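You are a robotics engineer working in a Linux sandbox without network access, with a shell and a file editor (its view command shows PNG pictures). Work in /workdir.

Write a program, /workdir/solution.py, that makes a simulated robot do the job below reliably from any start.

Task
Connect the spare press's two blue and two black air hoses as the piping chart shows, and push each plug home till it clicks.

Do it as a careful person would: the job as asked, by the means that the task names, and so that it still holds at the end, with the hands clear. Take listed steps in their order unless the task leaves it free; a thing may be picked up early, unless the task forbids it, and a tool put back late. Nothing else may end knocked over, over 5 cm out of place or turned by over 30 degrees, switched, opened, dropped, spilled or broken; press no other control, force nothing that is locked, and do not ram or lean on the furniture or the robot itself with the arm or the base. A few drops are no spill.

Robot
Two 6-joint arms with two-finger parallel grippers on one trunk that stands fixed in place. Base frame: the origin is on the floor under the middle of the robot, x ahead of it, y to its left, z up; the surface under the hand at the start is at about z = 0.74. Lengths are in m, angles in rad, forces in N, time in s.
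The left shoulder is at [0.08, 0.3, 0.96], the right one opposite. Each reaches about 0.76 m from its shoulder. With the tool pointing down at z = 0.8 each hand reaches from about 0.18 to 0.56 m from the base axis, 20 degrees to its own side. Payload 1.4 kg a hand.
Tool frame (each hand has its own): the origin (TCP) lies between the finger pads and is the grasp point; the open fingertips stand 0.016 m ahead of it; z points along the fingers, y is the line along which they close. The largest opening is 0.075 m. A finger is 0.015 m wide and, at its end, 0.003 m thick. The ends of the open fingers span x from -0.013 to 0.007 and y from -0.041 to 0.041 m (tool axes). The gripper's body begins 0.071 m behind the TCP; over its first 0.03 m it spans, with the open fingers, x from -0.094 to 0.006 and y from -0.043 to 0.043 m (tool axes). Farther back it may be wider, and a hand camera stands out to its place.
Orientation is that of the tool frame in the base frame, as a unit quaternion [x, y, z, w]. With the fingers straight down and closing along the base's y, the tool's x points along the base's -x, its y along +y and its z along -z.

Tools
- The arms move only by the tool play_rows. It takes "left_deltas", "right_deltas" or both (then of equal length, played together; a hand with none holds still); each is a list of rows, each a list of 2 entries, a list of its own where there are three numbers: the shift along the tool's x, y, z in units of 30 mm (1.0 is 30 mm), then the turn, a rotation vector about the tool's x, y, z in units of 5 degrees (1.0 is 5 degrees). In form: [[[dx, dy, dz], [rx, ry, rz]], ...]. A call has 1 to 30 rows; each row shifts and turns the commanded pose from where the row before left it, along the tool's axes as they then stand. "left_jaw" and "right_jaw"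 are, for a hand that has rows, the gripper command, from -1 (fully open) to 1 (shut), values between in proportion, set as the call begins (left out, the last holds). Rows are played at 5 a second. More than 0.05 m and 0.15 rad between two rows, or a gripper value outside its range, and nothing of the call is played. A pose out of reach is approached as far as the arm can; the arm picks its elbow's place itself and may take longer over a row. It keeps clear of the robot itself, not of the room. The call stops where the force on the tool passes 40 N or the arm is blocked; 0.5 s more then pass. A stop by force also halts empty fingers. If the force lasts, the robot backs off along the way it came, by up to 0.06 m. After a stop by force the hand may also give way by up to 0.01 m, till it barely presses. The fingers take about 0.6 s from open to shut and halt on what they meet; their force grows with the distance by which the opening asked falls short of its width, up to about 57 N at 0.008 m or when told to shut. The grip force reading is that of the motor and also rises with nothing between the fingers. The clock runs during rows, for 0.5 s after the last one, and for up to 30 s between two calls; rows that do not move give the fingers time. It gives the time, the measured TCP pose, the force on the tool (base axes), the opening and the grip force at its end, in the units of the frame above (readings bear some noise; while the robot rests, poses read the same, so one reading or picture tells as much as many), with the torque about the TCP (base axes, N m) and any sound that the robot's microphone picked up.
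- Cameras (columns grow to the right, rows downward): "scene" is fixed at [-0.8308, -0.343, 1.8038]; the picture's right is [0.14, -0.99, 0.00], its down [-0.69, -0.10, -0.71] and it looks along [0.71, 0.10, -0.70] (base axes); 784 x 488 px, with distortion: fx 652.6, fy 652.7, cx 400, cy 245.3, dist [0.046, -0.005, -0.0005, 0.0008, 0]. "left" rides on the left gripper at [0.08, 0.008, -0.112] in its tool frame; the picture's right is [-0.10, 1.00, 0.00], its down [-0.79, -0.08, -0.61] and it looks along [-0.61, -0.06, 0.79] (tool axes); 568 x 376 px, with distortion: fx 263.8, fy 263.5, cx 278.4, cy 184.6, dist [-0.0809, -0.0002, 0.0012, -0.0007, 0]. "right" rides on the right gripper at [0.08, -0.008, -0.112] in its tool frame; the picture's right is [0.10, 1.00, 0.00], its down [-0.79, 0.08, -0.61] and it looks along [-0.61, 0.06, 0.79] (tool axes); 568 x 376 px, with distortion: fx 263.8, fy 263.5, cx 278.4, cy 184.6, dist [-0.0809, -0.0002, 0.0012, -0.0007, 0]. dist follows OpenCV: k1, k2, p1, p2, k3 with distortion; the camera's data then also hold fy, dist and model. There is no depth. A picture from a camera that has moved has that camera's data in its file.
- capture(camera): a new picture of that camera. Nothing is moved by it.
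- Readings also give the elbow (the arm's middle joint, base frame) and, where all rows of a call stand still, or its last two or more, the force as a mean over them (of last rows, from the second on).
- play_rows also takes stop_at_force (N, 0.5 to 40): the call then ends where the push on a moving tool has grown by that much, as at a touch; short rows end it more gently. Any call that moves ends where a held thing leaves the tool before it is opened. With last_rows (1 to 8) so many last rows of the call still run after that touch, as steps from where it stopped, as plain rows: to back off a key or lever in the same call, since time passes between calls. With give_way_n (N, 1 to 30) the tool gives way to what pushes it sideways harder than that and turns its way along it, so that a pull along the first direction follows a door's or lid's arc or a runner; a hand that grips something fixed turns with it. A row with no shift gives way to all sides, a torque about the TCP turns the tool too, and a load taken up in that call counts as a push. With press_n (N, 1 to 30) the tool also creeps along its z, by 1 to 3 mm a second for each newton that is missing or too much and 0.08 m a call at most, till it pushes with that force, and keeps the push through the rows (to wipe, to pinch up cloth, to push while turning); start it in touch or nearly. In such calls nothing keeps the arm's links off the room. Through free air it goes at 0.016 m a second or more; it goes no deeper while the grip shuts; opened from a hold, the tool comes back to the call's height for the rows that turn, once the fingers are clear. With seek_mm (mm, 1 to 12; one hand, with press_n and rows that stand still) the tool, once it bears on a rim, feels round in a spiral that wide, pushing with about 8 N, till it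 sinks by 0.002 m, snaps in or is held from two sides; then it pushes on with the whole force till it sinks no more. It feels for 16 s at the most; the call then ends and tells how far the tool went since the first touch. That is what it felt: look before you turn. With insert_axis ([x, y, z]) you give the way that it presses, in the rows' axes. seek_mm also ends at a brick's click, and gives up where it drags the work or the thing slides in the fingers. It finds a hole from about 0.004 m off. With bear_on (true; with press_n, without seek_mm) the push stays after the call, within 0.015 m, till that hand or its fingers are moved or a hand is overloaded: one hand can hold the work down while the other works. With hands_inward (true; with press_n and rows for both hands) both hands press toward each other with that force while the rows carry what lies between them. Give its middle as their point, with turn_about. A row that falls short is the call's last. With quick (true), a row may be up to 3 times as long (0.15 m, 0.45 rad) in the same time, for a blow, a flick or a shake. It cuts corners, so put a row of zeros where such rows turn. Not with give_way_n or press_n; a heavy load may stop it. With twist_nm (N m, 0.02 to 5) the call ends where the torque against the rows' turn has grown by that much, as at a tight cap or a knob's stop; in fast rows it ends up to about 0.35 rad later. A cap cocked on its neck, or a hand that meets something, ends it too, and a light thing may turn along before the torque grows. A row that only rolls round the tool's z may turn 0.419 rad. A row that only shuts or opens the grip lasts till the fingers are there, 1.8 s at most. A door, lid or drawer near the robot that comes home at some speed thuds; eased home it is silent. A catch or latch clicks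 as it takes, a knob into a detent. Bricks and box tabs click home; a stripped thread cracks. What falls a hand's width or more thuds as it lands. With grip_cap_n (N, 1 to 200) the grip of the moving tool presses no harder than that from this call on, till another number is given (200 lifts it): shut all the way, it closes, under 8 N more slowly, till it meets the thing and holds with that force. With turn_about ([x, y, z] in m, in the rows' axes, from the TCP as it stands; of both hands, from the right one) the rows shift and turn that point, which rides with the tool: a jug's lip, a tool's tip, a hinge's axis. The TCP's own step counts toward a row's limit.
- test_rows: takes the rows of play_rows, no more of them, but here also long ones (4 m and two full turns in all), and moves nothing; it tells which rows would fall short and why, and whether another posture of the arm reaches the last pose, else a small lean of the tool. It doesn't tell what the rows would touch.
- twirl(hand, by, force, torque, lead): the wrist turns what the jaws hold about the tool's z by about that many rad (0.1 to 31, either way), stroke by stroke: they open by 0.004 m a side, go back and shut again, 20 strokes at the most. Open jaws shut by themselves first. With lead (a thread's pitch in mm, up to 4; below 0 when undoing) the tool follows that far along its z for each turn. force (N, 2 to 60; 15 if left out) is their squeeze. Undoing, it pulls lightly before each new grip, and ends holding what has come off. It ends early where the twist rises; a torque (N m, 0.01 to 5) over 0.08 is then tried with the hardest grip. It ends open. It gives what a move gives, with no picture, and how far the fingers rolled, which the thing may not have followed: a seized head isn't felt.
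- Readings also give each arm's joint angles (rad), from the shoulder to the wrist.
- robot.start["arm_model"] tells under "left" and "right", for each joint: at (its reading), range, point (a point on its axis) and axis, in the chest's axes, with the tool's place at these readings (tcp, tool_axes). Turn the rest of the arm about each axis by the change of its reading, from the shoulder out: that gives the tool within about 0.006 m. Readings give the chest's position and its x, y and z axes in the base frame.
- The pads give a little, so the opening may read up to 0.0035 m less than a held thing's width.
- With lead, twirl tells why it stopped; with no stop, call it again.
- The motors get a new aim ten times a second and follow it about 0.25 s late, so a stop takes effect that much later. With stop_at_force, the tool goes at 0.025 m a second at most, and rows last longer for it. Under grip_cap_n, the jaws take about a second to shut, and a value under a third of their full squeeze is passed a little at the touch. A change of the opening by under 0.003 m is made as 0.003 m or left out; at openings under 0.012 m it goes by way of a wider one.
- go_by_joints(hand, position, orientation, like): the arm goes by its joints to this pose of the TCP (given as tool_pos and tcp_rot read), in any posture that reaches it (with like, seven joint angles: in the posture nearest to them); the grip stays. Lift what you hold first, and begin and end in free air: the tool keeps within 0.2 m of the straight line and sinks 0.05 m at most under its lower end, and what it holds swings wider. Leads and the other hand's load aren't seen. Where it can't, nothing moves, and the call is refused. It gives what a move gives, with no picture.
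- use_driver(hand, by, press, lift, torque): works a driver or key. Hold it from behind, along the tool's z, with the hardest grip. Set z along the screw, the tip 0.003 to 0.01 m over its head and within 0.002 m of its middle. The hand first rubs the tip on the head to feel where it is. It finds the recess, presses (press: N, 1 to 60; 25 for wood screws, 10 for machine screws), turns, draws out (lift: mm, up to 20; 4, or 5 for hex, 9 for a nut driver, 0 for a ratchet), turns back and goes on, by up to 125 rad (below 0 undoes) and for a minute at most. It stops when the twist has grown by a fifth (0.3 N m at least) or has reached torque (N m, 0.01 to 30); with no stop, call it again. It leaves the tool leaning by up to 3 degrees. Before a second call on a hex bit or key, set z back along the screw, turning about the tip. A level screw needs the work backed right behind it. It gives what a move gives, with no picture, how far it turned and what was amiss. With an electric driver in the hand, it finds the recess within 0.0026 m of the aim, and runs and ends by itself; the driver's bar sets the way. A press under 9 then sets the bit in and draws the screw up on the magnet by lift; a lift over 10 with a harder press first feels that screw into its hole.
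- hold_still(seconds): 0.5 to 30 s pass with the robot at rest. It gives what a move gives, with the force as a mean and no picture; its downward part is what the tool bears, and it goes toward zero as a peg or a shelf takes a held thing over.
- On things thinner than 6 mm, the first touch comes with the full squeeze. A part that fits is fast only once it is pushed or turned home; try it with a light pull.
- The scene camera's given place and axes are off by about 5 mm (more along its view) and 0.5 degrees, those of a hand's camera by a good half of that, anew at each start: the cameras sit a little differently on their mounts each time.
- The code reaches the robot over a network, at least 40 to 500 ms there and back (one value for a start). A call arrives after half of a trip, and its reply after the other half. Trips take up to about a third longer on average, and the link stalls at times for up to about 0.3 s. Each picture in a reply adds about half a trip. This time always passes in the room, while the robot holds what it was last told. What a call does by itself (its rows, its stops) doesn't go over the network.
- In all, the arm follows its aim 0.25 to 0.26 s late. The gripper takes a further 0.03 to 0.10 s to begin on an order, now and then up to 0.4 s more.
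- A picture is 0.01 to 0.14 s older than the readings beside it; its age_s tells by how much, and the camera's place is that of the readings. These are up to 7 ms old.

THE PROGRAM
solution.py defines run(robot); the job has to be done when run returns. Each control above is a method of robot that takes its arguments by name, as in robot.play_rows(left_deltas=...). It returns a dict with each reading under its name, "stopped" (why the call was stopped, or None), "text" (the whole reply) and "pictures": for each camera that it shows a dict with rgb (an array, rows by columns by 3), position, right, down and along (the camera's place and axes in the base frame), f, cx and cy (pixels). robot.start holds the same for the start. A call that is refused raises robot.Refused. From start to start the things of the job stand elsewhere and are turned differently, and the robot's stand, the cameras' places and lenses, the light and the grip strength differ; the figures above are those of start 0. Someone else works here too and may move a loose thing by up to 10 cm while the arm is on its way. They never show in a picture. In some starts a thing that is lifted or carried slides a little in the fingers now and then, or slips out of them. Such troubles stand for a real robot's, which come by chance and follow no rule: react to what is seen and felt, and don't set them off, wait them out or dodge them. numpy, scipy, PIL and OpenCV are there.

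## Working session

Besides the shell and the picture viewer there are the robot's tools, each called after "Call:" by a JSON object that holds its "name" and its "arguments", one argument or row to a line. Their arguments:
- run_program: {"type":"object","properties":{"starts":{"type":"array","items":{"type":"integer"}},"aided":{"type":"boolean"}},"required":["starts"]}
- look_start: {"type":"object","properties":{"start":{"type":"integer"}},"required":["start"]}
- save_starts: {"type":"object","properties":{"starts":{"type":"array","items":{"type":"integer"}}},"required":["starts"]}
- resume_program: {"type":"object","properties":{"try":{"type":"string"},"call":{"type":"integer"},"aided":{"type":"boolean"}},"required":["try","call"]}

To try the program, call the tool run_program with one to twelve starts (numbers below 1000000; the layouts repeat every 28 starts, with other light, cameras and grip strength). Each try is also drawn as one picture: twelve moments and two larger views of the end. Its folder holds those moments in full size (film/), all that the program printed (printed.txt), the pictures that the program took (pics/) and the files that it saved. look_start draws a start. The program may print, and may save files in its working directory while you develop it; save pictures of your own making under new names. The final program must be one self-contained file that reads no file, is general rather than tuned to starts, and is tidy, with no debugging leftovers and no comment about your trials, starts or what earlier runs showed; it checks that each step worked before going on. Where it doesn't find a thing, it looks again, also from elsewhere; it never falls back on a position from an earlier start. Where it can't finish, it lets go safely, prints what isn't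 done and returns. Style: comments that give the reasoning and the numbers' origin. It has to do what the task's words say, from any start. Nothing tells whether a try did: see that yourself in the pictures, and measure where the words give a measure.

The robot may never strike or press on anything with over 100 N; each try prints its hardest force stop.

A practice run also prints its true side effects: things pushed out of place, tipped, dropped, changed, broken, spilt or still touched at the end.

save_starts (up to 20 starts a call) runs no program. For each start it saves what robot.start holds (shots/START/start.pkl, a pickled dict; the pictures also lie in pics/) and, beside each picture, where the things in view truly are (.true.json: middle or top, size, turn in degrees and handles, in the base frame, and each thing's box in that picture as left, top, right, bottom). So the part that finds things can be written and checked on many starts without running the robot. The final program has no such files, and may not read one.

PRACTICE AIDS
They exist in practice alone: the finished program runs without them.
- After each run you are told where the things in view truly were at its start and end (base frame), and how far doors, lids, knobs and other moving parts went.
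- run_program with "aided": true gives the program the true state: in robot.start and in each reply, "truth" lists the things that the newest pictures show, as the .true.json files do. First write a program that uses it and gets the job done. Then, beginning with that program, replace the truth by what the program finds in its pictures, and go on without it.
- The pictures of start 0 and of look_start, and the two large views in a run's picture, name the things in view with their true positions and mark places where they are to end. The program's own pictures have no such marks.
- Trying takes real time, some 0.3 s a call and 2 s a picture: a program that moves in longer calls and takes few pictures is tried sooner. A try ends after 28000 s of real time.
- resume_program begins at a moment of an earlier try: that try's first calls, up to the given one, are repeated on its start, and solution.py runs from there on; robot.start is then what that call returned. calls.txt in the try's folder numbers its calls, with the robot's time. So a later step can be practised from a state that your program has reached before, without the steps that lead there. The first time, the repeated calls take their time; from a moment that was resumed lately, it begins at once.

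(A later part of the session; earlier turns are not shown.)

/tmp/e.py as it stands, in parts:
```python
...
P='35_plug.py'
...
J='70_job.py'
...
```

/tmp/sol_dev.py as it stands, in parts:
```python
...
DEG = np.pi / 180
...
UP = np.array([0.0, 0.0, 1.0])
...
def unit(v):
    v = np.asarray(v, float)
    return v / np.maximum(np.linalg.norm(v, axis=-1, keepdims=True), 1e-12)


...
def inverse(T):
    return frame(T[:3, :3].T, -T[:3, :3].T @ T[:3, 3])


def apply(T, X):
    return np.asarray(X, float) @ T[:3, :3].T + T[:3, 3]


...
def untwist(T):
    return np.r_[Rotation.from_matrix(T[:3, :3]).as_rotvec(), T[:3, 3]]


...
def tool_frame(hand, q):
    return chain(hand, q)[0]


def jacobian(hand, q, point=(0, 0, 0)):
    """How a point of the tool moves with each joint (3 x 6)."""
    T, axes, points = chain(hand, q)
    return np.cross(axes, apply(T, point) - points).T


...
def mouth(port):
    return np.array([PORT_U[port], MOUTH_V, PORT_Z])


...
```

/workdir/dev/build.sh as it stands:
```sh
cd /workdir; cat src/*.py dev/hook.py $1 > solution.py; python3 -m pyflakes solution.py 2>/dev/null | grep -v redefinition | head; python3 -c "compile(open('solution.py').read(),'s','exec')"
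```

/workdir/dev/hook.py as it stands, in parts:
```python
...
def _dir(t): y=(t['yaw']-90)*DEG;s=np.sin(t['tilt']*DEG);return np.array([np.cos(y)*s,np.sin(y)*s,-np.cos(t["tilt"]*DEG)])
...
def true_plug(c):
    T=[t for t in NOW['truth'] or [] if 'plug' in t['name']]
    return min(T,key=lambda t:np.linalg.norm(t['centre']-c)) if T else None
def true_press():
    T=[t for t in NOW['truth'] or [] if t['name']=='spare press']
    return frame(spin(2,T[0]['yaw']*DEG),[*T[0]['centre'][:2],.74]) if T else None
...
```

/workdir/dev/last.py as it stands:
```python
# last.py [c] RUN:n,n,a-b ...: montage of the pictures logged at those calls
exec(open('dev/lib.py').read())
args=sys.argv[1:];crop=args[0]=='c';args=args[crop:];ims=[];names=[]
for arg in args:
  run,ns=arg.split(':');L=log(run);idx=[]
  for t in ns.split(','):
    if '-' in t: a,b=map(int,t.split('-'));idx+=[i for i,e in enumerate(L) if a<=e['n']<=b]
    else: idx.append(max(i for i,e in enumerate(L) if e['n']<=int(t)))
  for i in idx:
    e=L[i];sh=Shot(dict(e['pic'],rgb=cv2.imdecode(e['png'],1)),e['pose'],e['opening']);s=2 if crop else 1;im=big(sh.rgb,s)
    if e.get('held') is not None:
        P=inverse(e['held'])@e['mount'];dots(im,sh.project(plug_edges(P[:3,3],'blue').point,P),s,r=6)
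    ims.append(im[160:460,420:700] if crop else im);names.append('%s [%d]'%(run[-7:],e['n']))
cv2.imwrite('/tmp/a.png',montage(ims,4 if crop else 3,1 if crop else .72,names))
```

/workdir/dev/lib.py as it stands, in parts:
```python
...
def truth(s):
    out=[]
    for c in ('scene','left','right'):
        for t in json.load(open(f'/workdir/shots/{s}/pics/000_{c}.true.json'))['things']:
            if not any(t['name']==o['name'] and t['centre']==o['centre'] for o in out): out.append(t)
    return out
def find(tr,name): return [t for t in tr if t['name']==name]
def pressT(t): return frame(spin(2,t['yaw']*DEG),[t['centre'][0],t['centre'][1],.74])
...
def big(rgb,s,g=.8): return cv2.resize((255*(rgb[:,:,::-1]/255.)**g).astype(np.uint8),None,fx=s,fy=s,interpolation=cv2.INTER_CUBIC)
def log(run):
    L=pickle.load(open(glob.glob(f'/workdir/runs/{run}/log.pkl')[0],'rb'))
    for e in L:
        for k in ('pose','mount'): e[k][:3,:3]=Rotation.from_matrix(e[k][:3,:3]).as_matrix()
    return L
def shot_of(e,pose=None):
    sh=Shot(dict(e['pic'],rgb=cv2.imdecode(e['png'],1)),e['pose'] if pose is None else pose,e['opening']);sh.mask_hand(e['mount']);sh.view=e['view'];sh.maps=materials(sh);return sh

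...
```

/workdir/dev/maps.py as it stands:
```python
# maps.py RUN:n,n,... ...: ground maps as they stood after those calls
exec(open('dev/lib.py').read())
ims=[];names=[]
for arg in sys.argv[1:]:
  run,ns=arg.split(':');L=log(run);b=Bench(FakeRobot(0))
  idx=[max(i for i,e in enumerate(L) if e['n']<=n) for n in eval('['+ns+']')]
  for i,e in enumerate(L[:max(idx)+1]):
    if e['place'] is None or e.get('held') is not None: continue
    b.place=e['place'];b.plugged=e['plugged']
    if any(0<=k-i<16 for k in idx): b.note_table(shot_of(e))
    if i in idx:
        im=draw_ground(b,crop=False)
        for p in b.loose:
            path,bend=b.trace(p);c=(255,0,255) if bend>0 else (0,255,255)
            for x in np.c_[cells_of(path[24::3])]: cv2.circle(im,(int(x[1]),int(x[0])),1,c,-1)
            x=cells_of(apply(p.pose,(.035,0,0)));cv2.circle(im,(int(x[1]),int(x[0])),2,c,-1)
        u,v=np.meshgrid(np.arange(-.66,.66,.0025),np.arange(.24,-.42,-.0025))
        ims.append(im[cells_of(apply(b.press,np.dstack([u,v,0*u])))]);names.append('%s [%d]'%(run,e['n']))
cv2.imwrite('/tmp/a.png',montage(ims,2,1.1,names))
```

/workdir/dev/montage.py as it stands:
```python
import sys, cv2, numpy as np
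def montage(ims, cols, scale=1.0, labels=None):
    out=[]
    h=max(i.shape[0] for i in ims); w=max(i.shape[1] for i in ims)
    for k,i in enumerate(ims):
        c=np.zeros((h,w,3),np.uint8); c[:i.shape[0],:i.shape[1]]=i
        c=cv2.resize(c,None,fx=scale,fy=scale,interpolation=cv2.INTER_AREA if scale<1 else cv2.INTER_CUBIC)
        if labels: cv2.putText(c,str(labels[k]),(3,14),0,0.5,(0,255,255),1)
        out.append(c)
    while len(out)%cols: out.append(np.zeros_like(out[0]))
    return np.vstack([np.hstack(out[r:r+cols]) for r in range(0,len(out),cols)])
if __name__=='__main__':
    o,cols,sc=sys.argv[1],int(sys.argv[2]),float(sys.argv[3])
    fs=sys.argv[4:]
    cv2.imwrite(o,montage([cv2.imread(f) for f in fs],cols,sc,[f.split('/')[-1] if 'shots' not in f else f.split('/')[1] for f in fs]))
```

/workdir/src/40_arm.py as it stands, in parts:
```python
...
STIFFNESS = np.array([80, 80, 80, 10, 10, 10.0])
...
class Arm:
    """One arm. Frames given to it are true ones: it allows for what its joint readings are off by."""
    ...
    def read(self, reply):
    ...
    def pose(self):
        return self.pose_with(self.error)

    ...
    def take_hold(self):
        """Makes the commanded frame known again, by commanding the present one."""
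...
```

```bash
cd /workdir && python3 dev/last.py 026_start0:165-174,211,251,458,646,675 && cut -c1-190 runs/026_start13/log.txt | grep -v "  fed\|choose" | awk '/  tip/{t++; if(t<=4||t>9) next} /seat/{t=0} {print}' | head -90
```

```text
[14] room wanted (0.03, 0.048)
[35]   pushes 4:1.1 9:2.5 13:3.7 13:3.8 14:4.2 15:4.2 16:4.4 17:5.2 18:7.0 18:9.6 18:14.3 18:19.3 18:24.1 18:28.8 18:32.1 18:35.7
[39] shoved RIGHT A 0.03 F 18.4 moved [ 4.8  2.1 14.8] err [-1.6  2.8] room [13, 5, -12, -15, 8, 13, 13, 13]
[57]   pushes 4:1.1 9:2.6 13:4.3 13:4.5 14:4.7 15:4.9 16:5.2 17:5.9 18:6.8 18:9.4 18:17.3 18:28.0 18:42.3
[62] shoved LEFT A 0.03 F 18.4 moved [-1.4  1.6 33.7] err [0.3 1.4] room [13, 13, 0, 1, 7, 13, 13, 13]
[78]   pushes 4:0.7 9:2.4 13:3.6 13:3.7 14:3.9 15:4.3 16:4.6 17:5.2 18:8.0 18:12.1 18:19.2
[83] shoved RIGHT A 0.0126 F 17.5 moved [ 0.8  0.9 41.6] err [-0.1  3.1] room [13, 13, 1, 1, 13, 13, 13, 13]
[104] scan u(309,-296,179)0.2 u(334,-271,177)0.3 a(-284,-64,-7)0.0 a(-351,-48,0)0.0 a(-243,-67,-11)0.0 a(-393,-51,3)0.0
[104] take black (-284,-64,-7) left flip 0 pitch 12 roll 0 crowd 0.00
[131]  held [-5.  -0.2 12.4] tilt 0.8 true (1, 0.787) w 0.0122 bias [-1.3  0.1  1.3] faces [ 15. -15.] crowd 0.00
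[131] lay (400,-39,0) (True,)
[144]   touch True [  1.7  -1.  -10. ]
[163] scan a(-348,-50,3)0.3 a(-394,-56,9)0.4 u(337,-281,157)0.4 u(262,-72,-165)0.3 a(396,-23,9)0.0 a(328,-78,54)0.6 u(283,-271,148)0.5 u(308,-49,-161)0.2
[164] take black (396,-23,9) left flip 0 pitch 12 roll 0 crowd 0.02
[182]   touch True [ 0.4  0.6 -9.1]
[196]  held [-7.7 -0.1 11.6] tilt -4.1 true (-4, 0.778) w 0.0123 bias [-2.3  0.1  1.9] faces [ 15. -15.] crowd 0.00
[196] seat RIGHT B
[211]   tip [-1.1 -4.4  0.2] [-0. -0.]   true [-1.  -5.1  0.9] dir [ 0. -0.] press [278. 473.]
[215]   tip [ 0.6 -2.5 -0.2] [0. 0.]   true [ 0.3 -3.6  0.2] dir [0. 1.] press [278. 473.]
[221]   tip [ 0.3  1.7 -0.1] [ 0. -1.]   true [0.1 0.7 0.9] dir [ 0. -0.] press [278. 473.]
[224]   tip [0.2 3.3 0.3] [ 0. -0.]   true [0.  2.1 0.9] dir [ 0. -0.] press [278. 473.]
[231]    > ['heard: snap']
[232]   SLID [ 0.   3.9 -0.2 -1.2 -0.4  1.7]
[232]   tip [0.8 9.3 4. ] [2. 1.]   true [-0.3  8.9  0.5] dir [-1. -4.] press [288. 479.]
[232]   pushes 4:3.0 8:4.6 13:7.3 15:5.6B 17:6.4B 18:6.7B 19:6.5B 20:6.8B 21:7.5B 21:30.2B
[247] scan u(329,-90,-145)0.3 u(265,-130,-166)0.1 a(281,-152,-57)0.9 u(276,-318,152)0.2 u(328,-329,159)0.4 a(-398,-38,0)0.3 a(-357,-39,-1)0.0
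[247] take black (281,-152,-57) left flip 0 pitch 12 roll 0 crowd 0.87
[254] SETBACK the plug is not where it was ['run', 'step', 'bring', 'take', 'sight'] openings [0.0243, 0.0201]
[275] scan u(279,-314,156)0.4 a(-398,-36,0)0.1 a(-355,-37,-3)0.0 u(332,-93,-147)0.1 u(330,-332,161)0.4 a(281,-151,-59)0.7 u(267,-132,-166)0.0
[275] take black (281,-151,-59) left flip 0 pitch 6 roll 0 crowd 0.74
[313] SETBACK the plug is not where it was ['run', 'step', 'bring', 'take', 'sight'] openings [0.0243, 0.0201]
[335] scan u(281,-313,156)0.4 u(331,-92,-145)0.2 u(329,-331,161)0.4 u(266,-121,-164)0.0 a(282,-153,-63)0.2 a(-402,-39,2)0.1 a(-359,-42,-1)0.0
[335] take black (282,-153,-63) left flip 0 pitch 18 roll 0 crowd 0.23
[351] SETBACK the plug is not where it was ['run', 'step', 'bring', 'take', 'sight'] openings [0.0253, 0.0201]
[373] scan u(277,-314,154)0.4 u(332,-93,-147)0.1 u(328,-332,161)0.4 u(267,-122,-164)0.0 a(283,-154,-63)0.2 a(-402,-40,2)0.2 a(-360,-44,0)0.0
[373] take black (283,-154,-63) left flip 0 pitch 0 roll 0 crowd 0.16
[390] SETBACK the plug is not where it was ['run', 'step', 'bring', 'take', 'sight'] openings [0.0242, 0.0201]
[412] scan u(279,-312,154)0.4 u(332,-92,-145)0.1 u(329,-331,161)0.4 u(266,-120,-164)0.0 a(282,-154,-63)0.1 a(-401,-40,2)0.1 a(-359,-42,-1)0.0
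[412] take black (282,-154,-63) left flip 0 pitch 12 roll 0 crowd 0.11
[432]  held [-6.9  0.1 12. ] tilt 4.7 true (6, 0.787) w 0.0123 bias [-0.8  0.   0.9] faces [ 11. -15.] crowd 0.06
[432] seat 4
[447]   tip [-0.9 -7.3  0.2] [-0. -1.]   true [-0.1 -9.4  2.2] dir [0. 1.] press [288. 479.]
[451]   tip [-1.1 -6.  -0.1] [-0. -1.]   true [-0.1 -8.   2.2] dir [0. 1.] press [288. 479.]
[458]   tip [0.9 2.  1.7] [0. 0.]   true [ 2.4 -0.2  3.6] dir [1. 2.] press [288. 479.]
[461]   tip [0.7 2.6 0.6] [ 0. -0.]   true [1.7 0.5 2.2] dir [1. 1.] press [288. 479.]
[461]   pushes 4:3.0 8:4.2 13:5.8
[464]   tip [-1.8 -4.4  4.7] [-0. -0.]   true [-0.8 -4.4  5.2] dir [0. 1.] press [288. 479.]
[472]   SLID [ 0.  -8.2  0.1  1.7 -0.2  0.2]
[482]   SLID [-0.  -5.9  0.5  0.3  0.1 -0.2]
[494]   pushes 4:3.1 8:6.5 13:10.1 15:11.3 17:12.1 18:8.0B 19:7.5B 20:7.7B 21:8.3B 21:8.5B 22:8.8B 23:8.3B 24:9.6B 25:9.1B 26:9.9B
[501]   SLID [  0.  -15.7   0.4  -2.7   0.2   4.5]
[530]   pushes 4:-17.5 8:-16.3 13:-13.9 15:-12.9 17:-10.4 18:-6.9 19:-0.9 20:4.6 21:5.1 21:5.3 22:1.0B 23:1.3B 24:11.9B 25:12.6B 26:13.3B
[554]   pushes 4:-10.6 8:-9.7 13:-8.5
[557]   SLID [-0.   3.8  0.2 -1.9  0.2  1.5]
[590]   pushes 4:-6.8 8:-6.1 13:-7.1B 15:-1.2B 17:4.9 18:5.3 19:5.4 20:5.6 21:5.9 21:6.2 22:2.0B 23:1.5B 24:1.7B 25:1.3B 26:1.7B
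[614]   pushes 4:-5.4 8:-4.5 13:-7.5B
[616] SETBACK the plug does not go into port 4 ['run', 'run', 'step', 'bring', 'seat'] openings [0.0124, 0.0201]
[617] lay (279,-160,-59) (False,)
[644] scan u(275,-315,156)0.4 a(-394,-37,0)0.2 a(-356,-37,-3)0.2 u(329,-89,-147)0.1 u(262,-115,-166)0.0 u(328,-328,163)0.4 a(277,-151,-63)0.1
[644] take black (277,-151,-63) left flip 0 pitch 6 roll 0 crowd 0.08
[663]  held [-7.6 -0.   9.8] tilt 3.3 true (5, 0.783) w 0.0122 bias [-2.   0.   2.5] faces [ 11. -15.] crowd 0.06
[663] seat 4
[680]   tip [0.7 2.  0.6] [ 0. -0.]   true [-0.   1.   1.2] dir [0. 1.] press [289. 480.]
[683]   tip [0.7 4.9 0.5] [0. 0.]   true [0.  3.8 0.6] dir [0. 2.] press [289. 480.]
[695]   pushes 4:3.2 8:5.4 13:8.5 15:5.3B 17:4.8B 18:5.1B 19:5.5B 20:6.3B 21:5.7B 21:6.2B 22:6.0B 23:6.3B 24:6.4B 25:8.0B 26:7.8B
[698]   SLID [-0.   0.8  0.9 -0.4 -0.5  1.5]
[698]   tip [0.4 5.6 6. ] [-2.  1.]   true [-1.3  5.7  0.1] dir [-6. -8.] press [290. 480.]
[702]   tip [  2.3 -14.9  -2.4] [-0. -2.]   true [  1.1 -15.3  -5.5] dir [-2. -4.] press [290. 480.]
[706]   SLID [-0.  -0.1  0.5 -0.2  0.2 -0.9]
[706]   tip [ 1.5 -3.6  0.2] [-0.  0.]   true [ 1.  -3.3 -1.8] dir [-1. -2.] press [290. 480.]
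[719]   pushes 4:1.8 8:2.6 13:0.4B
[742]   pushes 4:0.8 8:2.0 13:-0.5B
[760]    > ['heard: snap']
[761]   pushes 4:2.7 8:5.3 13:8.3 15:10.0 17:10.7 18:10.0B
[776] scan u(264,-122,-162)0.1 u(275,-320,152)0.1 u(331,-97,-145)0.4 u(325,-335,159)0.4 a(-397,-37,-1)0.0 a(-354,-39,-8)0.1
[776] take black (-354,-39,-8) left flip 0 pitch 12 roll 0 crowd 0.11
[789]   touch True [-0.4  2.2  4.2]
[793]  held [-3.6 -0.2 15.3] tilt 7.3 true (5, 0.779) w 0.0124 bias [ 0.8 -0.  -1. ] faces [ 15. -15.] crowd 0.00
[793] seat LEFT B
[812]   tip [-0.4  4.4 -0.1] [-0. -1.]   true [-0.7  0.1  4.2] dir [-2. -2.] press [290. 480.]
[815]   tip [ 0.4  4.4 -0.3] [-1. -1.]   true [0.  0.8 4.2] dir [-2. -2.] press [290. 480.]
[815]   pushes 4:6.4 8:7.6 13:4.6B
[818]   SLID [ 0.  -4.   0.8  4.   0.  -3.1]
[818]   tip [-0.3  4.3  7.5] [-1.  4.]   true [-0.   0.1  9.2] dir [ 0. -2.] press [290. 480.]
[822]   tip [-1.2 -1.5  1.7] [0. 1.]   true [-1.5 -4.9  4.2] dir [-2. -5.] press [290. 480.]
[826]   tip [-0.4 -3.  -0.1] [ 0. -0.]   true [-0.8 -7.1  2.2] dir [-2. -5.] press [290. 480.]
[837]   pushes 4:8.2 8:10.9 13:12.9
[840]   SLID [  0.  -11.8   0.9   3.8  -0.   -0.5]
[861]   pushes 4:-5.7 8:-3.9 13:-6.1B
[864]   SLID [ -0.  -14.2  -0.   -3.9   0.5  14. ]
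```

View /tmp/a.png

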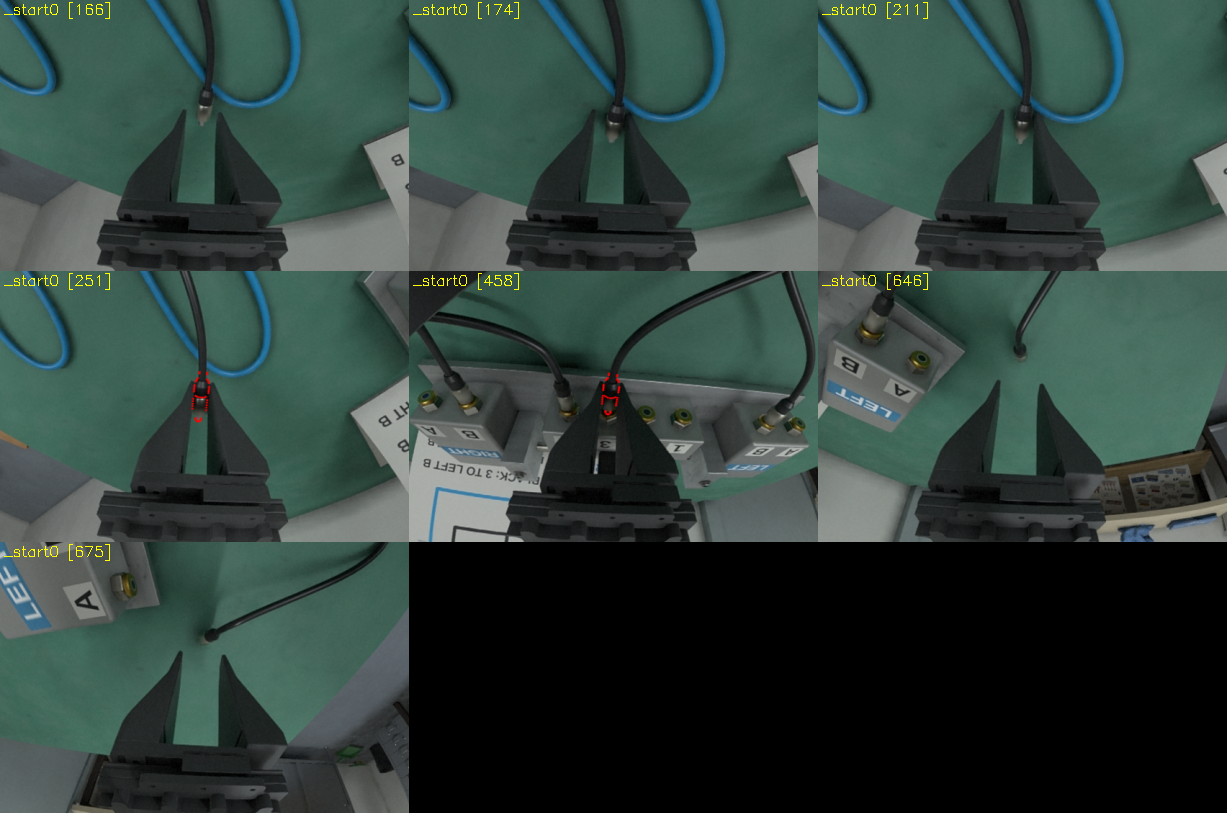

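```bash
cd /workdir && cat > dev/x4.py <<'E'
def mkarm(robot,hand):
    r=robot.capture(camera=hand);st=dict(robot.start);st.update(r);st['pictures']={hand:r['pictures'][hand]}
    class R:
        start=st;Refused=robot.Refused
        def __getattr__(s,k): return getattr(robot,k)
    return Arm(R(),hand)
def rows_for(frames):
    out=[]
    for A,B in zip(frames,frames[1:]):
        r=untwist(inverse(A)@B);out.append([(r[3:]/.03).tolist(),(r[:3]/(5*DEG)).tolist()])
    return out
def run(robot):
    a=mkarm(robot,'right');a.take_hold();q0=a.q.copy();T0=tool_frame('right',q0)
    way=unit(-T0[:3,0]*[1,1,0]);pt=(-.027,0,.015);J=jacobian('right',q0,pt)
    aim=lambda F:tool_frame('right',q0+J.T@way*F/STIFFNESS)
    print('per N',J.T@way/STIFFNESS,np.linalg.norm(aim(10)[:3,3]-T0[:3,3])/10)
    def go(Fs,**k):
        t0=robot.capture(camera='right')['time'] if 0 else 0
        r=robot.play_rows(right_deltas=rows_for([a.aim]+[aim(F) for F in Fs]),**k);a.read(r)
        print(np.round(Fs,1)[[0,-1]],len(Fs),k,'t',r['time'],r['stopped'],'F',a.force@way,'dq',((a.q-q0)*1e3).round(),'moved %.1f'%(1e3*way@(apply(tool_frame('right',a.q),pt)-apply(T0,pt))))
        a.aim=tool_frame('right',a.q) if r['stopped'] else aim(Fs[-1]);return r
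    def back(): a.take_hold();go([0.,0.])
    go(np.linspace(.8,24,30));back()
    go(np.linspace(1.6,24,15));back()
    go(np.r_[np.linspace(4,24,6),[24]*5]);back()
    go(np.linspace(4,24,6));back()
    go(np.linspace(2,14,7))
    for F in np.arange(14.5,24,.5):
        if go([F])['stopped']: break
    back()
    go(np.linspace(2,14,7))
    for F in np.arange(16,25,2):
        if go([F])['stopped']: break
    back()
E
sh dev/build.sh dev/x4.py
```

```text
(no output)
```

Call:
{"name": "resume_program", "arguments": {
  "try": "026_start0",
  "call": 320,
  "aided": true
}}

```text
start 0: the program crashed; ended at 599 s after 16 calls; force stops 0; side effects: air hose black2 b is still touched; spare press is still touched; air hose black2 is still touched; picture: runs/027_start0/film.png
truly, at the start (base frame, m): blue air hose middle [-0.107, -0.56, 0.744]; blue hose plug middle [-0.158, -0.459, 0.747], turned -166.0 degrees; blue hose plug middle [-0.117, -0.447, 0.747], turned -175.0 degrees; blue air hose middle [0.079, -0.566, 0.744]; blue hose plug middle [-0.007, -0.492, 0.747], turned -144.0 degrees; blue hose plug middle [0.026, -0.466, 0.747], turned -152.0 degrees; black air hose middle [0.493, -0.056, 0.744]; black hose plug middle [0.587, -0.12, 0.747], turned 42.0 degrees; black hose plug middle [0.557, -0.15, 0.747], turned 34.0 degrees; black air hose middle [0.328, -0.044, 0.744]; black hose plug middle [0.431, -0.091, 0.747], turned 52.0 degrees; black hose plug middle [0.407, -0.125, 0.747], turned 44.0 degrees; spare press middle [0.329, -0.386, 0.787], turned -123.0 degrees; piping chart middle [0.461, -0.59, 0.873], turned -131.0 degrees
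truly, at the end (base frame, m): blue air hose middle [-0.107, -0.56, 0.744]; blue hose plug middle [-0.157, -0.459, 0.747], turned -166.0 degrees; blue hose plug middle [-0.117, -0.447, 0.747], turned -174.0 degrees; blue air hose middle [0.061, -0.571, 0.744]; blue hose plug middle [-0.026, -0.492, 0.747], turned -146.0 degrees; blue hose plug middle [0.04, -0.457, 0.747], turned -169.0 degrees; black air hose middle [0.493, -0.056, 0.744]; black hose plug middle [0.587, -0.12, 0.747], turned 42.0 degrees; black hose plug middle [0.557, -0.15, 0.747], turned 34.0 degrees; black air hose middle [0.144, -0.445, 0.797]; black hose plug middle [0.214, -0.486, 0.786], turned 60.0 degrees; black hose plug middle [0.256, -0.408, 0.786], turned 60.0 degrees; spare press middle [0.342, -0.397, 0.787], turned -119.0 degrees; piping chart middle [0.461, -0.59, 0.873], turned -131.0 degrees
per N [-0.     -0.0023 -0.0054 -0.0254  0.0005 -0.    ] 0.008848852009489152
[ 0.8 24. ] 30 {} t 577.8 stopped in row 29 (right hand): the arm was blocked (hand on something outside); the commanded pose is now the measured one F 0.4173362204773448 dq [ 3. -2. -1. -7.  1.  7.] moved 2.7
[0. 0.] 2 {} t 580.1 None F -0.07757798225368093 dq [-0. -0.  0. -1.  0.  7.] moved 0.2
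[ 1.6 24. ] 15 {} t 584.1 stopped in row 15 (right hand): the arm was blocked (hand on something outside); the commanded pose is now the measured one F -0.6510156762085473 dq [ 2. -2.  0. -8.  1. 13.] moved 2.4
[0. 0.] 2 {} t 586.4 None F -0.10655153697754133 dq [-0. -2.  1. -2.  1. 13.] moved 0.6
[ 4. 24.] 11 {} t 588.8 stopped in row 8 (right hand): the arm was blocked (hand on something outside); the commanded pose is now the measured one F -0.5533340666638265 dq [ 1. -2. -1. -9.  3. 16.] moved 2.9
[0. 0.] 2 {} t 591.1 None F 0.349573674626644 dq [ 2. -2.  1. -2. -0. 14.] moved 0.4
[ 4. 24.] 6 {} t 593.5 stopped in row 6 (right hand): the arm was blocked (hand on something outside); the commanded pose is now the measured one F -0.2332067012461226 dq [ 1. -5. -0. -8.  3. 16.] moved 2.8
[0. 0.] 2 {} t 595.8 None F -0.27199569237296306 dq [ 0. -4.  1. -2.  0. 14.] moved 0.7
[ 2. 14.] 7 {} t 598.5 stopped in row 7 (right hand): the arm was blocked (hand on something outside); the commanded pose is now the measured one F -0.5631495030668064 dq [ 1. -3.  1. -8.  1. 18.] moved 2.4
Traceback (most recent call last):
  File "solution.py", line 1803, in run
    if go([F])['stopped']: break
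       ~~^^^^^
  File "solution.py", line 1793, in go
    r=robot.play_rows(right_deltas=rows_for([a.aim]+[aim(F) for F in Fs]),**k);a.read(r)
Refused: row 1 steps farther than a row can; nothing moved
```

```bash
cd /workdir && python3 - <<'E'
s=open('dev/x4.py').read()
s=s[:s.index('def run')]+'''
def tru(robot,a,port):
    r=robot.capture(camera=a.hand);NOW['truth']=r['truth'];P=true_press();t=true_plug(a.pose[:3,3])
    return '%s dir %s press %s'%(((apply(inverse(P),t['centre']+.02*_dir(t))-mouth(port))*1e3).round(1),(_dir(t)@P[:3,:3]/DEG)[::2].round(),(P[:2,3]*1e3).round()),P
def ramps(robot,hand,port,seq,pt=(-.028,0,.017)):
    a=mkarm(robot,hand);s,P=tru(robot,a,port);print(s);q0=a.q.copy();T0=tool_frame(hand,q0);a.take_hold()
    way=unit(-T0[:3,0]*[1,1,0]);J=jacobian(hand,q0,pt)
    for F,down,n in seq:
        aim=lambda k:tool_frame(hand,q0+J.T@(way*F-UP*down)*k/STIFFNESS)
        r=robot.play_rows(**{hand+'_deltas':rows_for([a.aim]+[aim(k) for k in np.linspace(0,1,n+1)[1:]])});a.read(r)
        a.aim=tool_frame(hand,a.q) if r['stopped'] else aim(1)
        d=apply(tool_frame(hand,a.q),pt)-apply(T0,pt)
        print(F,down,(r['stopped'] or '')[:17],'SNAP'*('snap' in r['text']),'dq',((a.q-q0)*1e3).round(),'fwd %.1f up %.1f'%(1e3*way@d,1e3*d[2]),tru(robot,a,port)[0])
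        if 'snap' in r['text']: break
        a.take_hold()
'''
open('dev/x4.py','w').write(s)
E
cat dev/x4.py > /tmp/x.py; echo "def run(robot): ramps(robot,'right','3',[(F,3,12) for F in (14,16,18,20,22,24)])" >> /tmp/x.py; sh dev/build.sh /tmp/x.py
```

```text
(no output)
```

Call:
{"name": "resume_program", "arguments": {
  "try": "026_start0",
  "call": 458,
  "aided": true
}}

```text
start 0: the program ran to its end; ended at 805 s after 17 calls; force stops 0; side effects: air hose black1 a is still touched; air hose black2 is still touched; picture: runs/028_start0/film.png
truly, at the start (base frame, m): blue air hose middle [-0.107, -0.56, 0.744]; blue hose plug middle [-0.158, -0.459, 0.747], turned -166.0 degrees; blue hose plug middle [-0.117, -0.447, 0.747], turned -175.0 degrees; blue air hose middle [0.079, -0.566, 0.744]; blue hose plug middle [-0.007, -0.492, 0.747], turned -144.0 degrees; blue hose plug middle [0.026, -0.466, 0.747], turned -152.0 degrees; black air hose middle [0.493, -0.056, 0.744]; black hose plug middle [0.587, -0.12, 0.747], turned 42.0 degrees; black hose plug middle [0.557, -0.15, 0.747], turned 34.0 degrees; black air hose middle [0.328, -0.044, 0.744]; black hose plug middle [0.431, -0.091, 0.747], turned 52.0 degrees; black hose plug middle [0.407, -0.125, 0.747], turned 44.0 degrees; spare press middle [0.329, -0.386, 0.787], turned -123.0 degrees; piping chart middle [0.461, -0.59, 0.873], turned -131.0 degrees
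truly, at the end (base frame, m): blue air hose middle [-0.107, -0.56, 0.744]; blue hose plug middle [-0.157, -0.459, 0.747], turned -166.0 degrees; blue hose plug middle [-0.117, -0.447, 0.747], turned -174.0 degrees; blue air hose middle [0.061, -0.571, 0.744]; blue hose plug middle [-0.026, -0.492, 0.747], turned -146.0 degrees; blue hose plug middle [0.04, -0.457, 0.747], turned -169.0 degrees; black air hose middle [0.229, -0.268, 0.783]; black hose plug middle [0.273, -0.378, 0.787], turned 66.0 degrees; black hose plug middle [0.348, -0.241, 0.786], turned 64.0 degrees; black air hose middle [0.141, -0.447, 0.798]; black hose plug middle [0.214, -0.486, 0.786], turned 60.0 degrees; black hose plug middle [0.255, -0.409, 0.786], turned 67.0 degrees; spare press middle [0.343, -0.397, 0.787], turned -119.0 degrees; piping chart middle [0.461, -0.59, 0.873], turned -131.0 degrees
[0.3 3.9 0.6] dir [-2. -1.] press [ 343. -397.]
14 3 stopped in row 12  dq [ 2.  1.  1. 11.  1. -2.] fwd -3.6 up -1.1 [0.6 3.9 0.6] dir [-1. -1.] press [ 343. -397.]
16 3 stopped in row 12  dq [ 1.  2.  1. 10.  1. -2.] fwd -3.4 up -1.1 [0.2 4.8 0.6] dir [-1. -1.] press [ 343. -397.]
18 3 stopped in row 12  dq [ 1. -0.  2.  8.  1. -2.] fwd -2.9 up -0.8 [-0.2  4.8  0.6] dir [-2. -1.] press [ 343. -397.]
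20 3 stopped in row 12  dq [ 1. -1.  2.  6.  1. -2.] fwd -2.3 up -0.5 [-0.2  4.8  0.6] dir [-2. -1.] press [ 343. -397.]
22 3 stopped in row 12 SNAP dq [  1.  -1.   1. -13.  -3.  -2.] fwd 3.0 up 0.7 [-1.4  9.2  0.9] dir [-5. -3.] press [ 343. -397.]
```

```bash
cd /workdir && cat dev/x4.py > /tmp/x.py; echo "def run(robot): ramps(robot,'right','3',[(F,0,12) for F in (18,19,20,21,22,23,24)])" >> /tmp/x.py; sh dev/build.sh /tmp/x.py
```

```text
(no output)
```

Call:
{"name": "resume_program", "arguments": {
  "try": "026_start0",
  "call": 458,
  "aided": true
}}

```text
start 0: the program ran to its end; ended at 816 s after 24 calls; force stops 0; side effects: air hose black1 a is still touched; air hose black2 is still touched; picture: runs/029_start0/film.png
truly, at the start (base frame, m): blue air hose middle [-0.107, -0.56, 0.744]; blue hose plug middle [-0.158, -0.459, 0.747], turned -166.0 degrees; blue hose plug middle [-0.117, -0.447, 0.747], turned -175.0 degrees; blue air hose middle [0.079, -0.566, 0.744]; blue hose plug middle [-0.007, -0.492, 0.747], turned -144.0 degrees; blue hose plug middle [0.026, -0.466, 0.747], turned -152.0 degrees; black air hose middle [0.493, -0.056, 0.744]; black hose plug middle [0.587, -0.12, 0.747], turned 42.0 degrees; black hose plug middle [0.557, -0.15, 0.747], turned 34.0 degrees; black air hose middle [0.328, -0.044, 0.744]; black hose plug middle [0.431, -0.091, 0.747], turned 52.0 degrees; black hose plug middle [0.407, -0.125, 0.747], turned 44.0 degrees; spare press middle [0.329, -0.386, 0.787], turned -123.0 degrees; piping chart middle [0.461, -0.59, 0.873], turned -131.0 degrees
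truly, at the end (base frame, m): blue air hose middle [-0.107, -0.56, 0.744]; blue hose plug middle [-0.157, -0.459, 0.747], turned -166.0 degrees; blue hose plug middle [-0.117, -0.447, 0.747], turned -174.0 degrees; blue air hose middle [0.061, -0.571, 0.744]; blue hose plug middle [-0.026, -0.492, 0.747], turned -146.0 degrees; blue hose plug middle [0.04, -0.457, 0.747], turned -169.0 degrees; black air hose middle [0.228, -0.265, 0.786]; black hose plug middle [0.269, -0.376, 0.788], turned 73.0 degrees; black hose plug middle [0.348, -0.241, 0.786], turned 64.0 degrees; black air hose middle [0.141, -0.447, 0.796]; black hose plug middle [0.214, -0.486, 0.786], turned 60.0 degrees; black hose plug middle [0.255, -0.409, 0.786], turned 67.0 degrees; spare press middle [0.343, -0.397, 0.787], turned -119.0 degrees; piping chart middle [0.461, -0.59, 0.873], turned -131.0 degrees
[0.3 3.9 0.6] dir [-2. -1.] press [ 343. -397.]
18 0 stopped in row 12  dq [ 1.  1.  1.  7.  1. -2.] fwd -2.5 up -0.9 [-0.2  4.8  0.6] dir [-2. -1.] press [ 343. -397.]
19 0 stopped in row 12  dq [ 1. -1.  1.  9.  1. -2.] fwd -2.7 up -0.5 [-0.5  4.8  1.2] dir [-3. -2.] press [ 343. -397.]
20 0 stopped in row 12  dq [ 1. -2.  2.  8.  1. -2.] fwd -2.5 up -0.3 [-0.9  4.7  1.2] dir [-4. -2.] press [ 343. -397.]
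21 0 stopped in row 12  dq [ 0. -3.  2.  6.  1. -2.] fwd -1.6 up 0.1 [-1.2  4.7  0.9] dir [-5. -3.] press [ 343. -397.]
22 0 stopped in row 12  dq [ 1. -6.  2.  7.  2. -2.] fwd -1.9 up 0.4 [-1.9  4.6  0.5] dir [-7. -4.] press [ 343. -397.]
23 0 stopped in row 12  dq [ 1. -8.  2.  9.  2. -2.] fwd -2.1 up 0.8 [-2.6  4.4  0.8] dir [-9. -6.] press [ 343. -397.]
24 0 stopped in row 12  dq [ -0. -12.   3.   9.   2.  -2.] fwd -1.3 up 1.7 [-3.6  4.2  0.5] dir [-12.  -7.] press [ 343. -397.]
```

```bash
cd /workdir && cat dev/x4.py > /tmp/x.py; echo "def run(robot): ramps(robot,'right','3',[(F,7,12) for F in (18,19,20,21,22,23,24)])" >> /tmp/x.py; sh dev/build.sh /tmp/x.py
```

```text
(no output)
```

Call:
{"name": "resume_program", "arguments": {
  "try": "026_start0",
  "call": 458,
  "aided": true
}}

```text
start 0: the program ran to its end; ended at 810 s after 20 calls; force stops 0; side effects: air hose black1 a is still touched; air hose black2 is still touched; picture: runs/030_start0/film.png
truly, at the start (base frame, m): blue air hose middle [-0.107, -0.56, 0.744]; blue hose plug middle [-0.158, -0.459, 0.747], turned -166.0 degrees; blue hose plug middle [-0.117, -0.447, 0.747], turned -175.0 degrees; blue air hose middle [0.079, -0.566, 0.744]; blue hose plug middle [-0.007, -0.492, 0.747], turned -144.0 degrees; blue hose plug middle [0.026, -0.466, 0.747], turned -152.0 degrees; black air hose middle [0.493, -0.056, 0.744]; black hose plug middle [0.587, -0.12, 0.747], turned 42.0 degrees; black hose plug middle [0.557, -0.15, 0.747], turned 34.0 degrees; black air hose middle [0.328, -0.044, 0.744]; black hose plug middle [0.431, -0.091, 0.747], turned 52.0 degrees; black hose plug middle [0.407, -0.125, 0.747], turned 44.0 degrees; spare press middle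 [0.329, -0.386, 0.787], turned -123.0 degrees; piping chart middle [0.461, -0.59, 0.873], turned -131.0 degrees
truly, at the end (base frame, m): blue air hose middle [-0.107, -0.56, 0.744]; blue hose plug middle [-0.157, -0.459, 0.747], turned -166.0 degrees; blue hose plug middle [-0.117, -0.447, 0.747], turned -174.0 degrees; blue air hose middle [0.061, -0.571, 0.744]; blue hose plug middle [-0.026, -0.492, 0.747], turned -146.0 degrees; blue hose plug middle [0.04, -0.457, 0.747], turned -169.0 degrees; black air hose middle [0.229, -0.268, 0.781]; black hose plug middle [0.273, -0.378, 0.786], turned 64.0 degrees; black hose plug middle [0.348, -0.241, 0.786], turned 64.0 degrees; black air hose middle [0.141, -0.447, 0.797]; black hose plug middle [0.214, -0.486, 0.786], turned 60.0 degrees; black hose plug middle [0.255, -0.409, 0.786], turned 67.0 degrees; spare press middle [0.343, -0.397, 0.787], turned -119.0 degrees; piping chart middle [0.461, -0.59, 0.873], turned -131.0 degrees
[0.3 3.9 0.6] dir [-2. -1.] press [ 343. -397.]
18 7 stopped in row 12  dq [ 1.  3.  1.  8.  1. -2.] fwd -2.9 up -1.3 [-0.2  4.8  0.6] dir [-2. -1.] press [ 343. -397.]
19 7 stopped in row 12  dq [ 1.  3.  0.  7.  1. -2.] fwd -2.5 up -1.1 [-0.2  4.8  0.6] dir [-2. -1.] press [ 343. -397.]
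20 7 stopped in row 12  dq [ 1.  0.  3.  6.  1. -2.] fwd -2.7 up -1.0 [-0.2  4.8  0.6] dir [-2. -1.] press [ 343. -397.]
21 7 stopped in row 12  dq [ 1.  0.  2.  4.  1. -2.] fwd -2.2 up -0.8 [-0.2  4.8  0.6] dir [-2. -1.] press [ 343. -397.]
22 7 stopped in row 12  dq [-0.  1.  2.  1.  1. -2.] fwd -1.3 up -0.8 [-0.2  4.8  0.6] dir [-2. -1.] press [ 343. -397.]
23 7 stopped in row 12 SNAP dq [  1.   0.   4. -14.  -3.  -2.] fwd 1.9 up -0.2 [-0.7  9.2  0.2] dir [-3. -2.] press [ 343. -397.]
```

```bash
cd /workdir && cut -c1-190 runs/026_start2/log.txt | grep -v "  fed" | awk '/  tip/{t++; if(t<=4||t>9) next} /seat/{t=0} {print}' | head -50; python3 dev/maps.py 026_start2:43,110,175,240 2>&1 | tail -3
```

```text
[23] room wanted (0.0, 0.0)
[43] scan u(262,-287,175)0.1 u(185,-185,128)0.1 u(219,-211,154)0.0 u(305,-291,179)0.3 a(-303,-113,-23)0.0 a(-381,5,-6)0.0 a(-341,0,-11)0.0 a(-267,-129,-28)0.1
[43] choose RIGHT B (False, None) of 4 bend -1
[43] take black (-303,-113,-23) left flip 0 pitch 12 roll 0 crowd 0.01
[59]  held [-6.7  0.  12.2] tilt 1.6 true (0, 0.785) w 0.0123 bias [-1.3  0.1  1.3] faces [ 15. -15.] crowd 0.00
[59] lay (-80,-160,30) (True,)
[83] scan u(307,-293,175)1.0 a(-377,6,-8)0.0 a(-337,1,-13)0.0 u(186,-189,128)0.3 a(93,-185,-36)0.1 u(222,-217,158)0.7 u(263,-297,173)0.9 a(-78,-160,20)0.0
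[83] choose RIGHT B (False, None) of 2 bend -1
[84] take black (-78,-160,20) right flip 0 pitch 12 roll 0 crowd 0.00
[100]  held [-5.6  0.  12.3] tilt -1.7 true (-1, 0.777) w 0.0123 bias [-0.9 -0.1  0.8] faces [ 15. -15.] crowd 0.00
[100] lay (520,-79,-74) (True,)
[127] scan a(-377,6,-8)0.0 a(-337,1,-13)0.0 u(262,-289,177)0.4 u(187,-186,128)0.0 u(218,-214,152)0.0 a(508,-84,-32)0.0 u(305,-290,179)0.2
[127] choose RIGHT B (True, None) of 1 bend 1
[127] take black (508,-84,-32) right flip 0 pitch 12 roll 0 crowd 0.01
[144]  held [-7.  -0.  12.1] tilt 2.8 true (3, 0.781) w 0.0123 bias [-1.8 -0.1  1.9] faces [ 15. -15.] crowd 0.00
[144] seat RIGHT B
[159]   tip [-0.1 -3.2  0.2] [0. 0.]   true [ -0.2 -44.7   1.2] dir [-0.  1.] press [517.  -1.]
[164]   tip [0.4 2.  0.7] [-0.  0.]   true [  0.7 -39.7   1.2] dir [ 2. -2.] press [517.  -1.]
[167]   tip [0.4 5.2 0.9] [0. 1.]   true [ -0.1 -35.7   0.6] dir [ 2. -1.] press [517.  -1.]
[172]    > ['heard: snap']
[173]   tip [ 0.3 10.7  0.7] [0. 1.]   true [  0.2 -31.7   0.6] dir [ 2. -1.] press [518.  -1.]
[173]   pushes 4:2.8 8:5.5 13:8.6 16:10.1 17:11.1 18:11.6 19:12.0 20:15.9
[187] scan a(-377,7,-8)0.0 u(302,-294,175)0.2 u(259,-291,171)0.3 u(187,-187,126)0.4 a(-337,2,-8)0.3 u(221,-215,158)0.7 a(173,-81,-38)0.5
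[187] choose 4 (True, 'RIGHT B') of 1 bend -1
[187] take black (173,-81,-38) right flip 0 pitch 12 roll 10 crowd 0.51
[199]   touch True [-1.2  2.2  9. ]
[200] SETBACK the plug is not where it was ['run', 'step', 'bring', 'take', 'sight'] openings [0.0203, 0.0273]
[225] scan a(174,-80,-30)0.5 u(263,-288,177)0.0 u(184,-187,128)0.0 u(218,-215,156)0.0 u(305,-290,179)0.3 a(-381,6,-6)0.0 a(-340,1,-13)0.0
[225] choose 4 (True, 'RIGHT B') of 1 bend -1
[225] take black (174,-80,-30) right flip 0 pitch 18 roll 10 crowd 0.46
[234]   touch True [1.9 0.4 8.1]
[236] SETBACK the fingers hold no plug, or more than one ['run', 'run', 'step', 'bring', 'take'] openings [0.0203, 0.0]
[259] scan a(161,-77,-32)0.3 a(-378,6,-4)0.0 a(-339,0,-6)0.2 u(259,-289,173)0.1 u(217,-214,151)0.1 u(186,-185,126)0.2 u(301,-293,177)0.2
[259] SETBACK no plug can be taken ['run', 'run', 'step', 'bring', 'choose'] openings [0.0203, 0.0199]
[280] scan a(161,-77,-32)0.3 u(261,-288,175)0.1 u(183,-188,128)0.1 u(304,-291,-178)0.3 u(217,-213,154)0.0 a(-378,7,-8)0.0 a(-339,0,-11)0.1
[280] SETBACK no plug can be taken ['run', 'run', 'step', 'bring', 'choose'] openings [0.0203, 0.0199]
[295] scan a(-337,3,-8)0.1 a(-376,8,-4)0.4 u(218,-214,158)0.0 u(259,-290,175)0.3 u(303,-295,179)0.4 u(185,-188,130)0.1 a(165,-79,-32)0.1
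[295] SETBACK no plug can be taken ['run', 'run', 'step', 'bring', 'choose'] openings [0.0203, 0.0199]
[316] scan u(305,-290,177)0.0 u(262,-287,175)0.0 u(220,-212,158)0.0 u(188,-184,126)0.0 a(161,-80,-32)0.1 a(-379,8,-8)0.0 a(-340,2,-13)0.1
[316] choose 4 (True, 'RIGHT B') of 1 bend -1
[316] take black (161,-80,-32) right flip 0 pitch 18 roll 10 crowd 0.11
[331] SETBACK the plug is not where it was ['run', 'step', 'bring', 'take', 'sight'] openings [0.0203, 0.0238]
```

View /workdir/runs/026_start2/film.png

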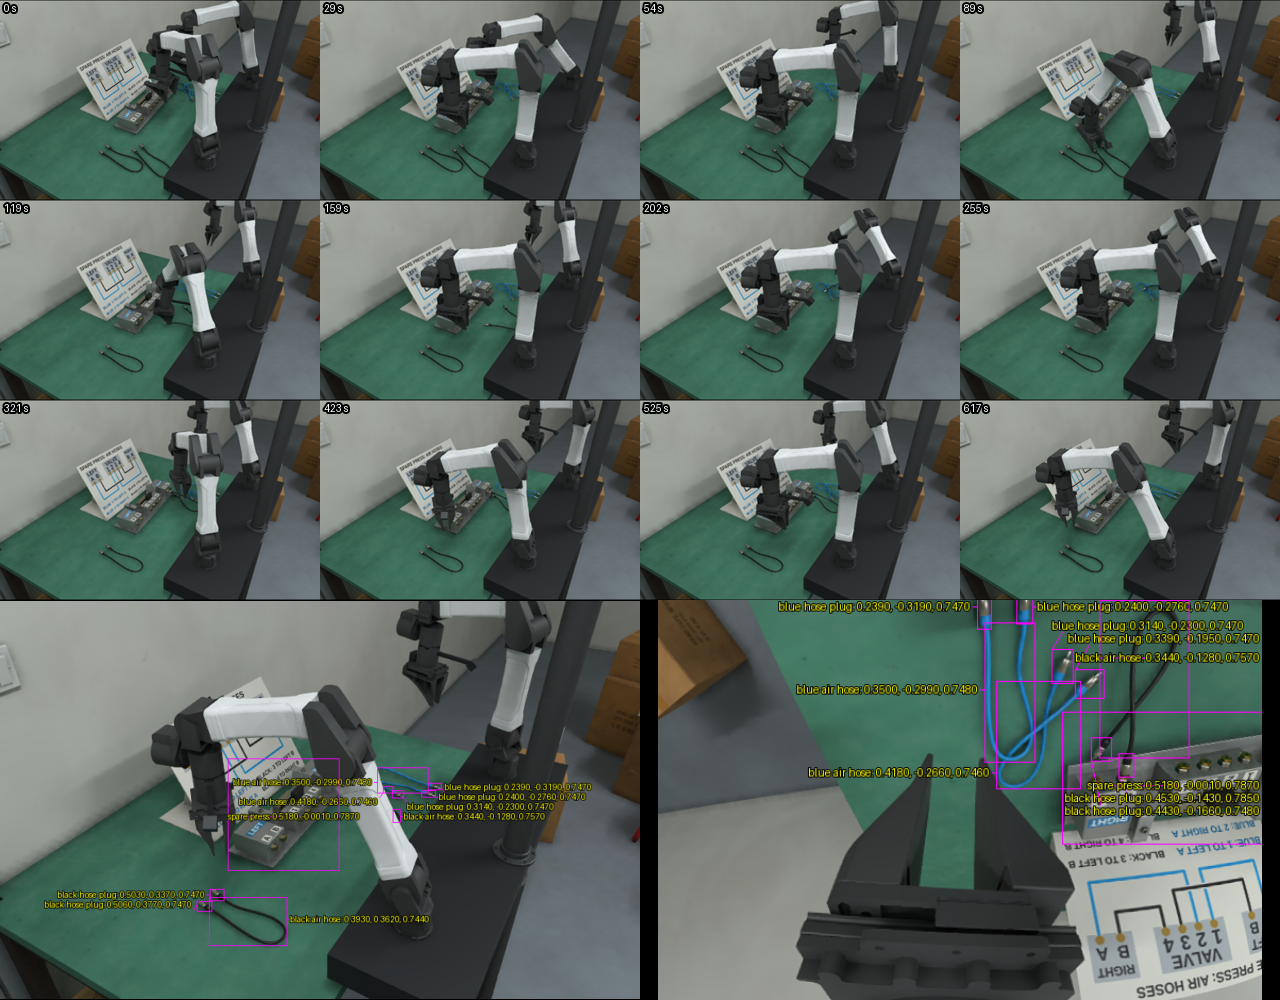

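```bash
cd /workdir && python3 - <<'E'
exec(open('dev/lib.py').read())
ims=[];names=[]
for run in ('019_start32','019_start46'):
    L=log(run);sc=[]
    for e in L:
        sh=shot_of(e);sc.append((sh.maps['blue']*sh.free).sum())
    for i in np.argsort(sc)[::-1][:2]:
        ims.append(big(cv2.imdecode(L[i]['png'],1),1));names.append(run+' %d'%L[i]['n'])
for s in (20,24):
    im=big(start(s)['pictures']['right']['rgb'],1);ims.append(im);names.append(str(s))
cv2.imwrite('/tmp/a.png',montage(ims,3,.75,names))
for s in (4,18,20,24):
    tr=truth(s);P=pressT(find(tr,'spare press')[0])
    print(s,[(t['name'][2]+t['name'][-4:],*(apply(inverse(P),t['centre'])*1e3).astype(int).tolist()) for t in tr if 'blue' in t['name']])
E
```

```text
4 [('uhose', 322, -149, 6), ('uplug', 376, -251, 7), ('uplug', 338, -261, 7), ('uhose', 221, 43, 9), ('uplug', 132, 102, 7), ('uplug', 156, 130, 8)]
18 [('uhose', 311, -134, 7), ('uplug', 374, -230, 7), ('uplug', 335, -243, 7), ('uhose', 177, -49, 4), ('uplug', 262, -125, 7), ('uplug', 230, -149, 7)]
20 [('uhose', 231, -232, 4), ('uplug', 237, -346, 7), ('uplug', 198, -340, 7), ('uhose', 232, -68, 5), ('uplug', 277, -173, 7), ('uplug', 238, -182, 7)]
24 [('uhose', 353, -219, 4), ('uplug', 345, -331, 7), ('uplug', 304, -320, 7), ('uhose', 233, -133, 4), ('uplug', 276, -238, 7), ('uplug', 238, -246, 7)]
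```

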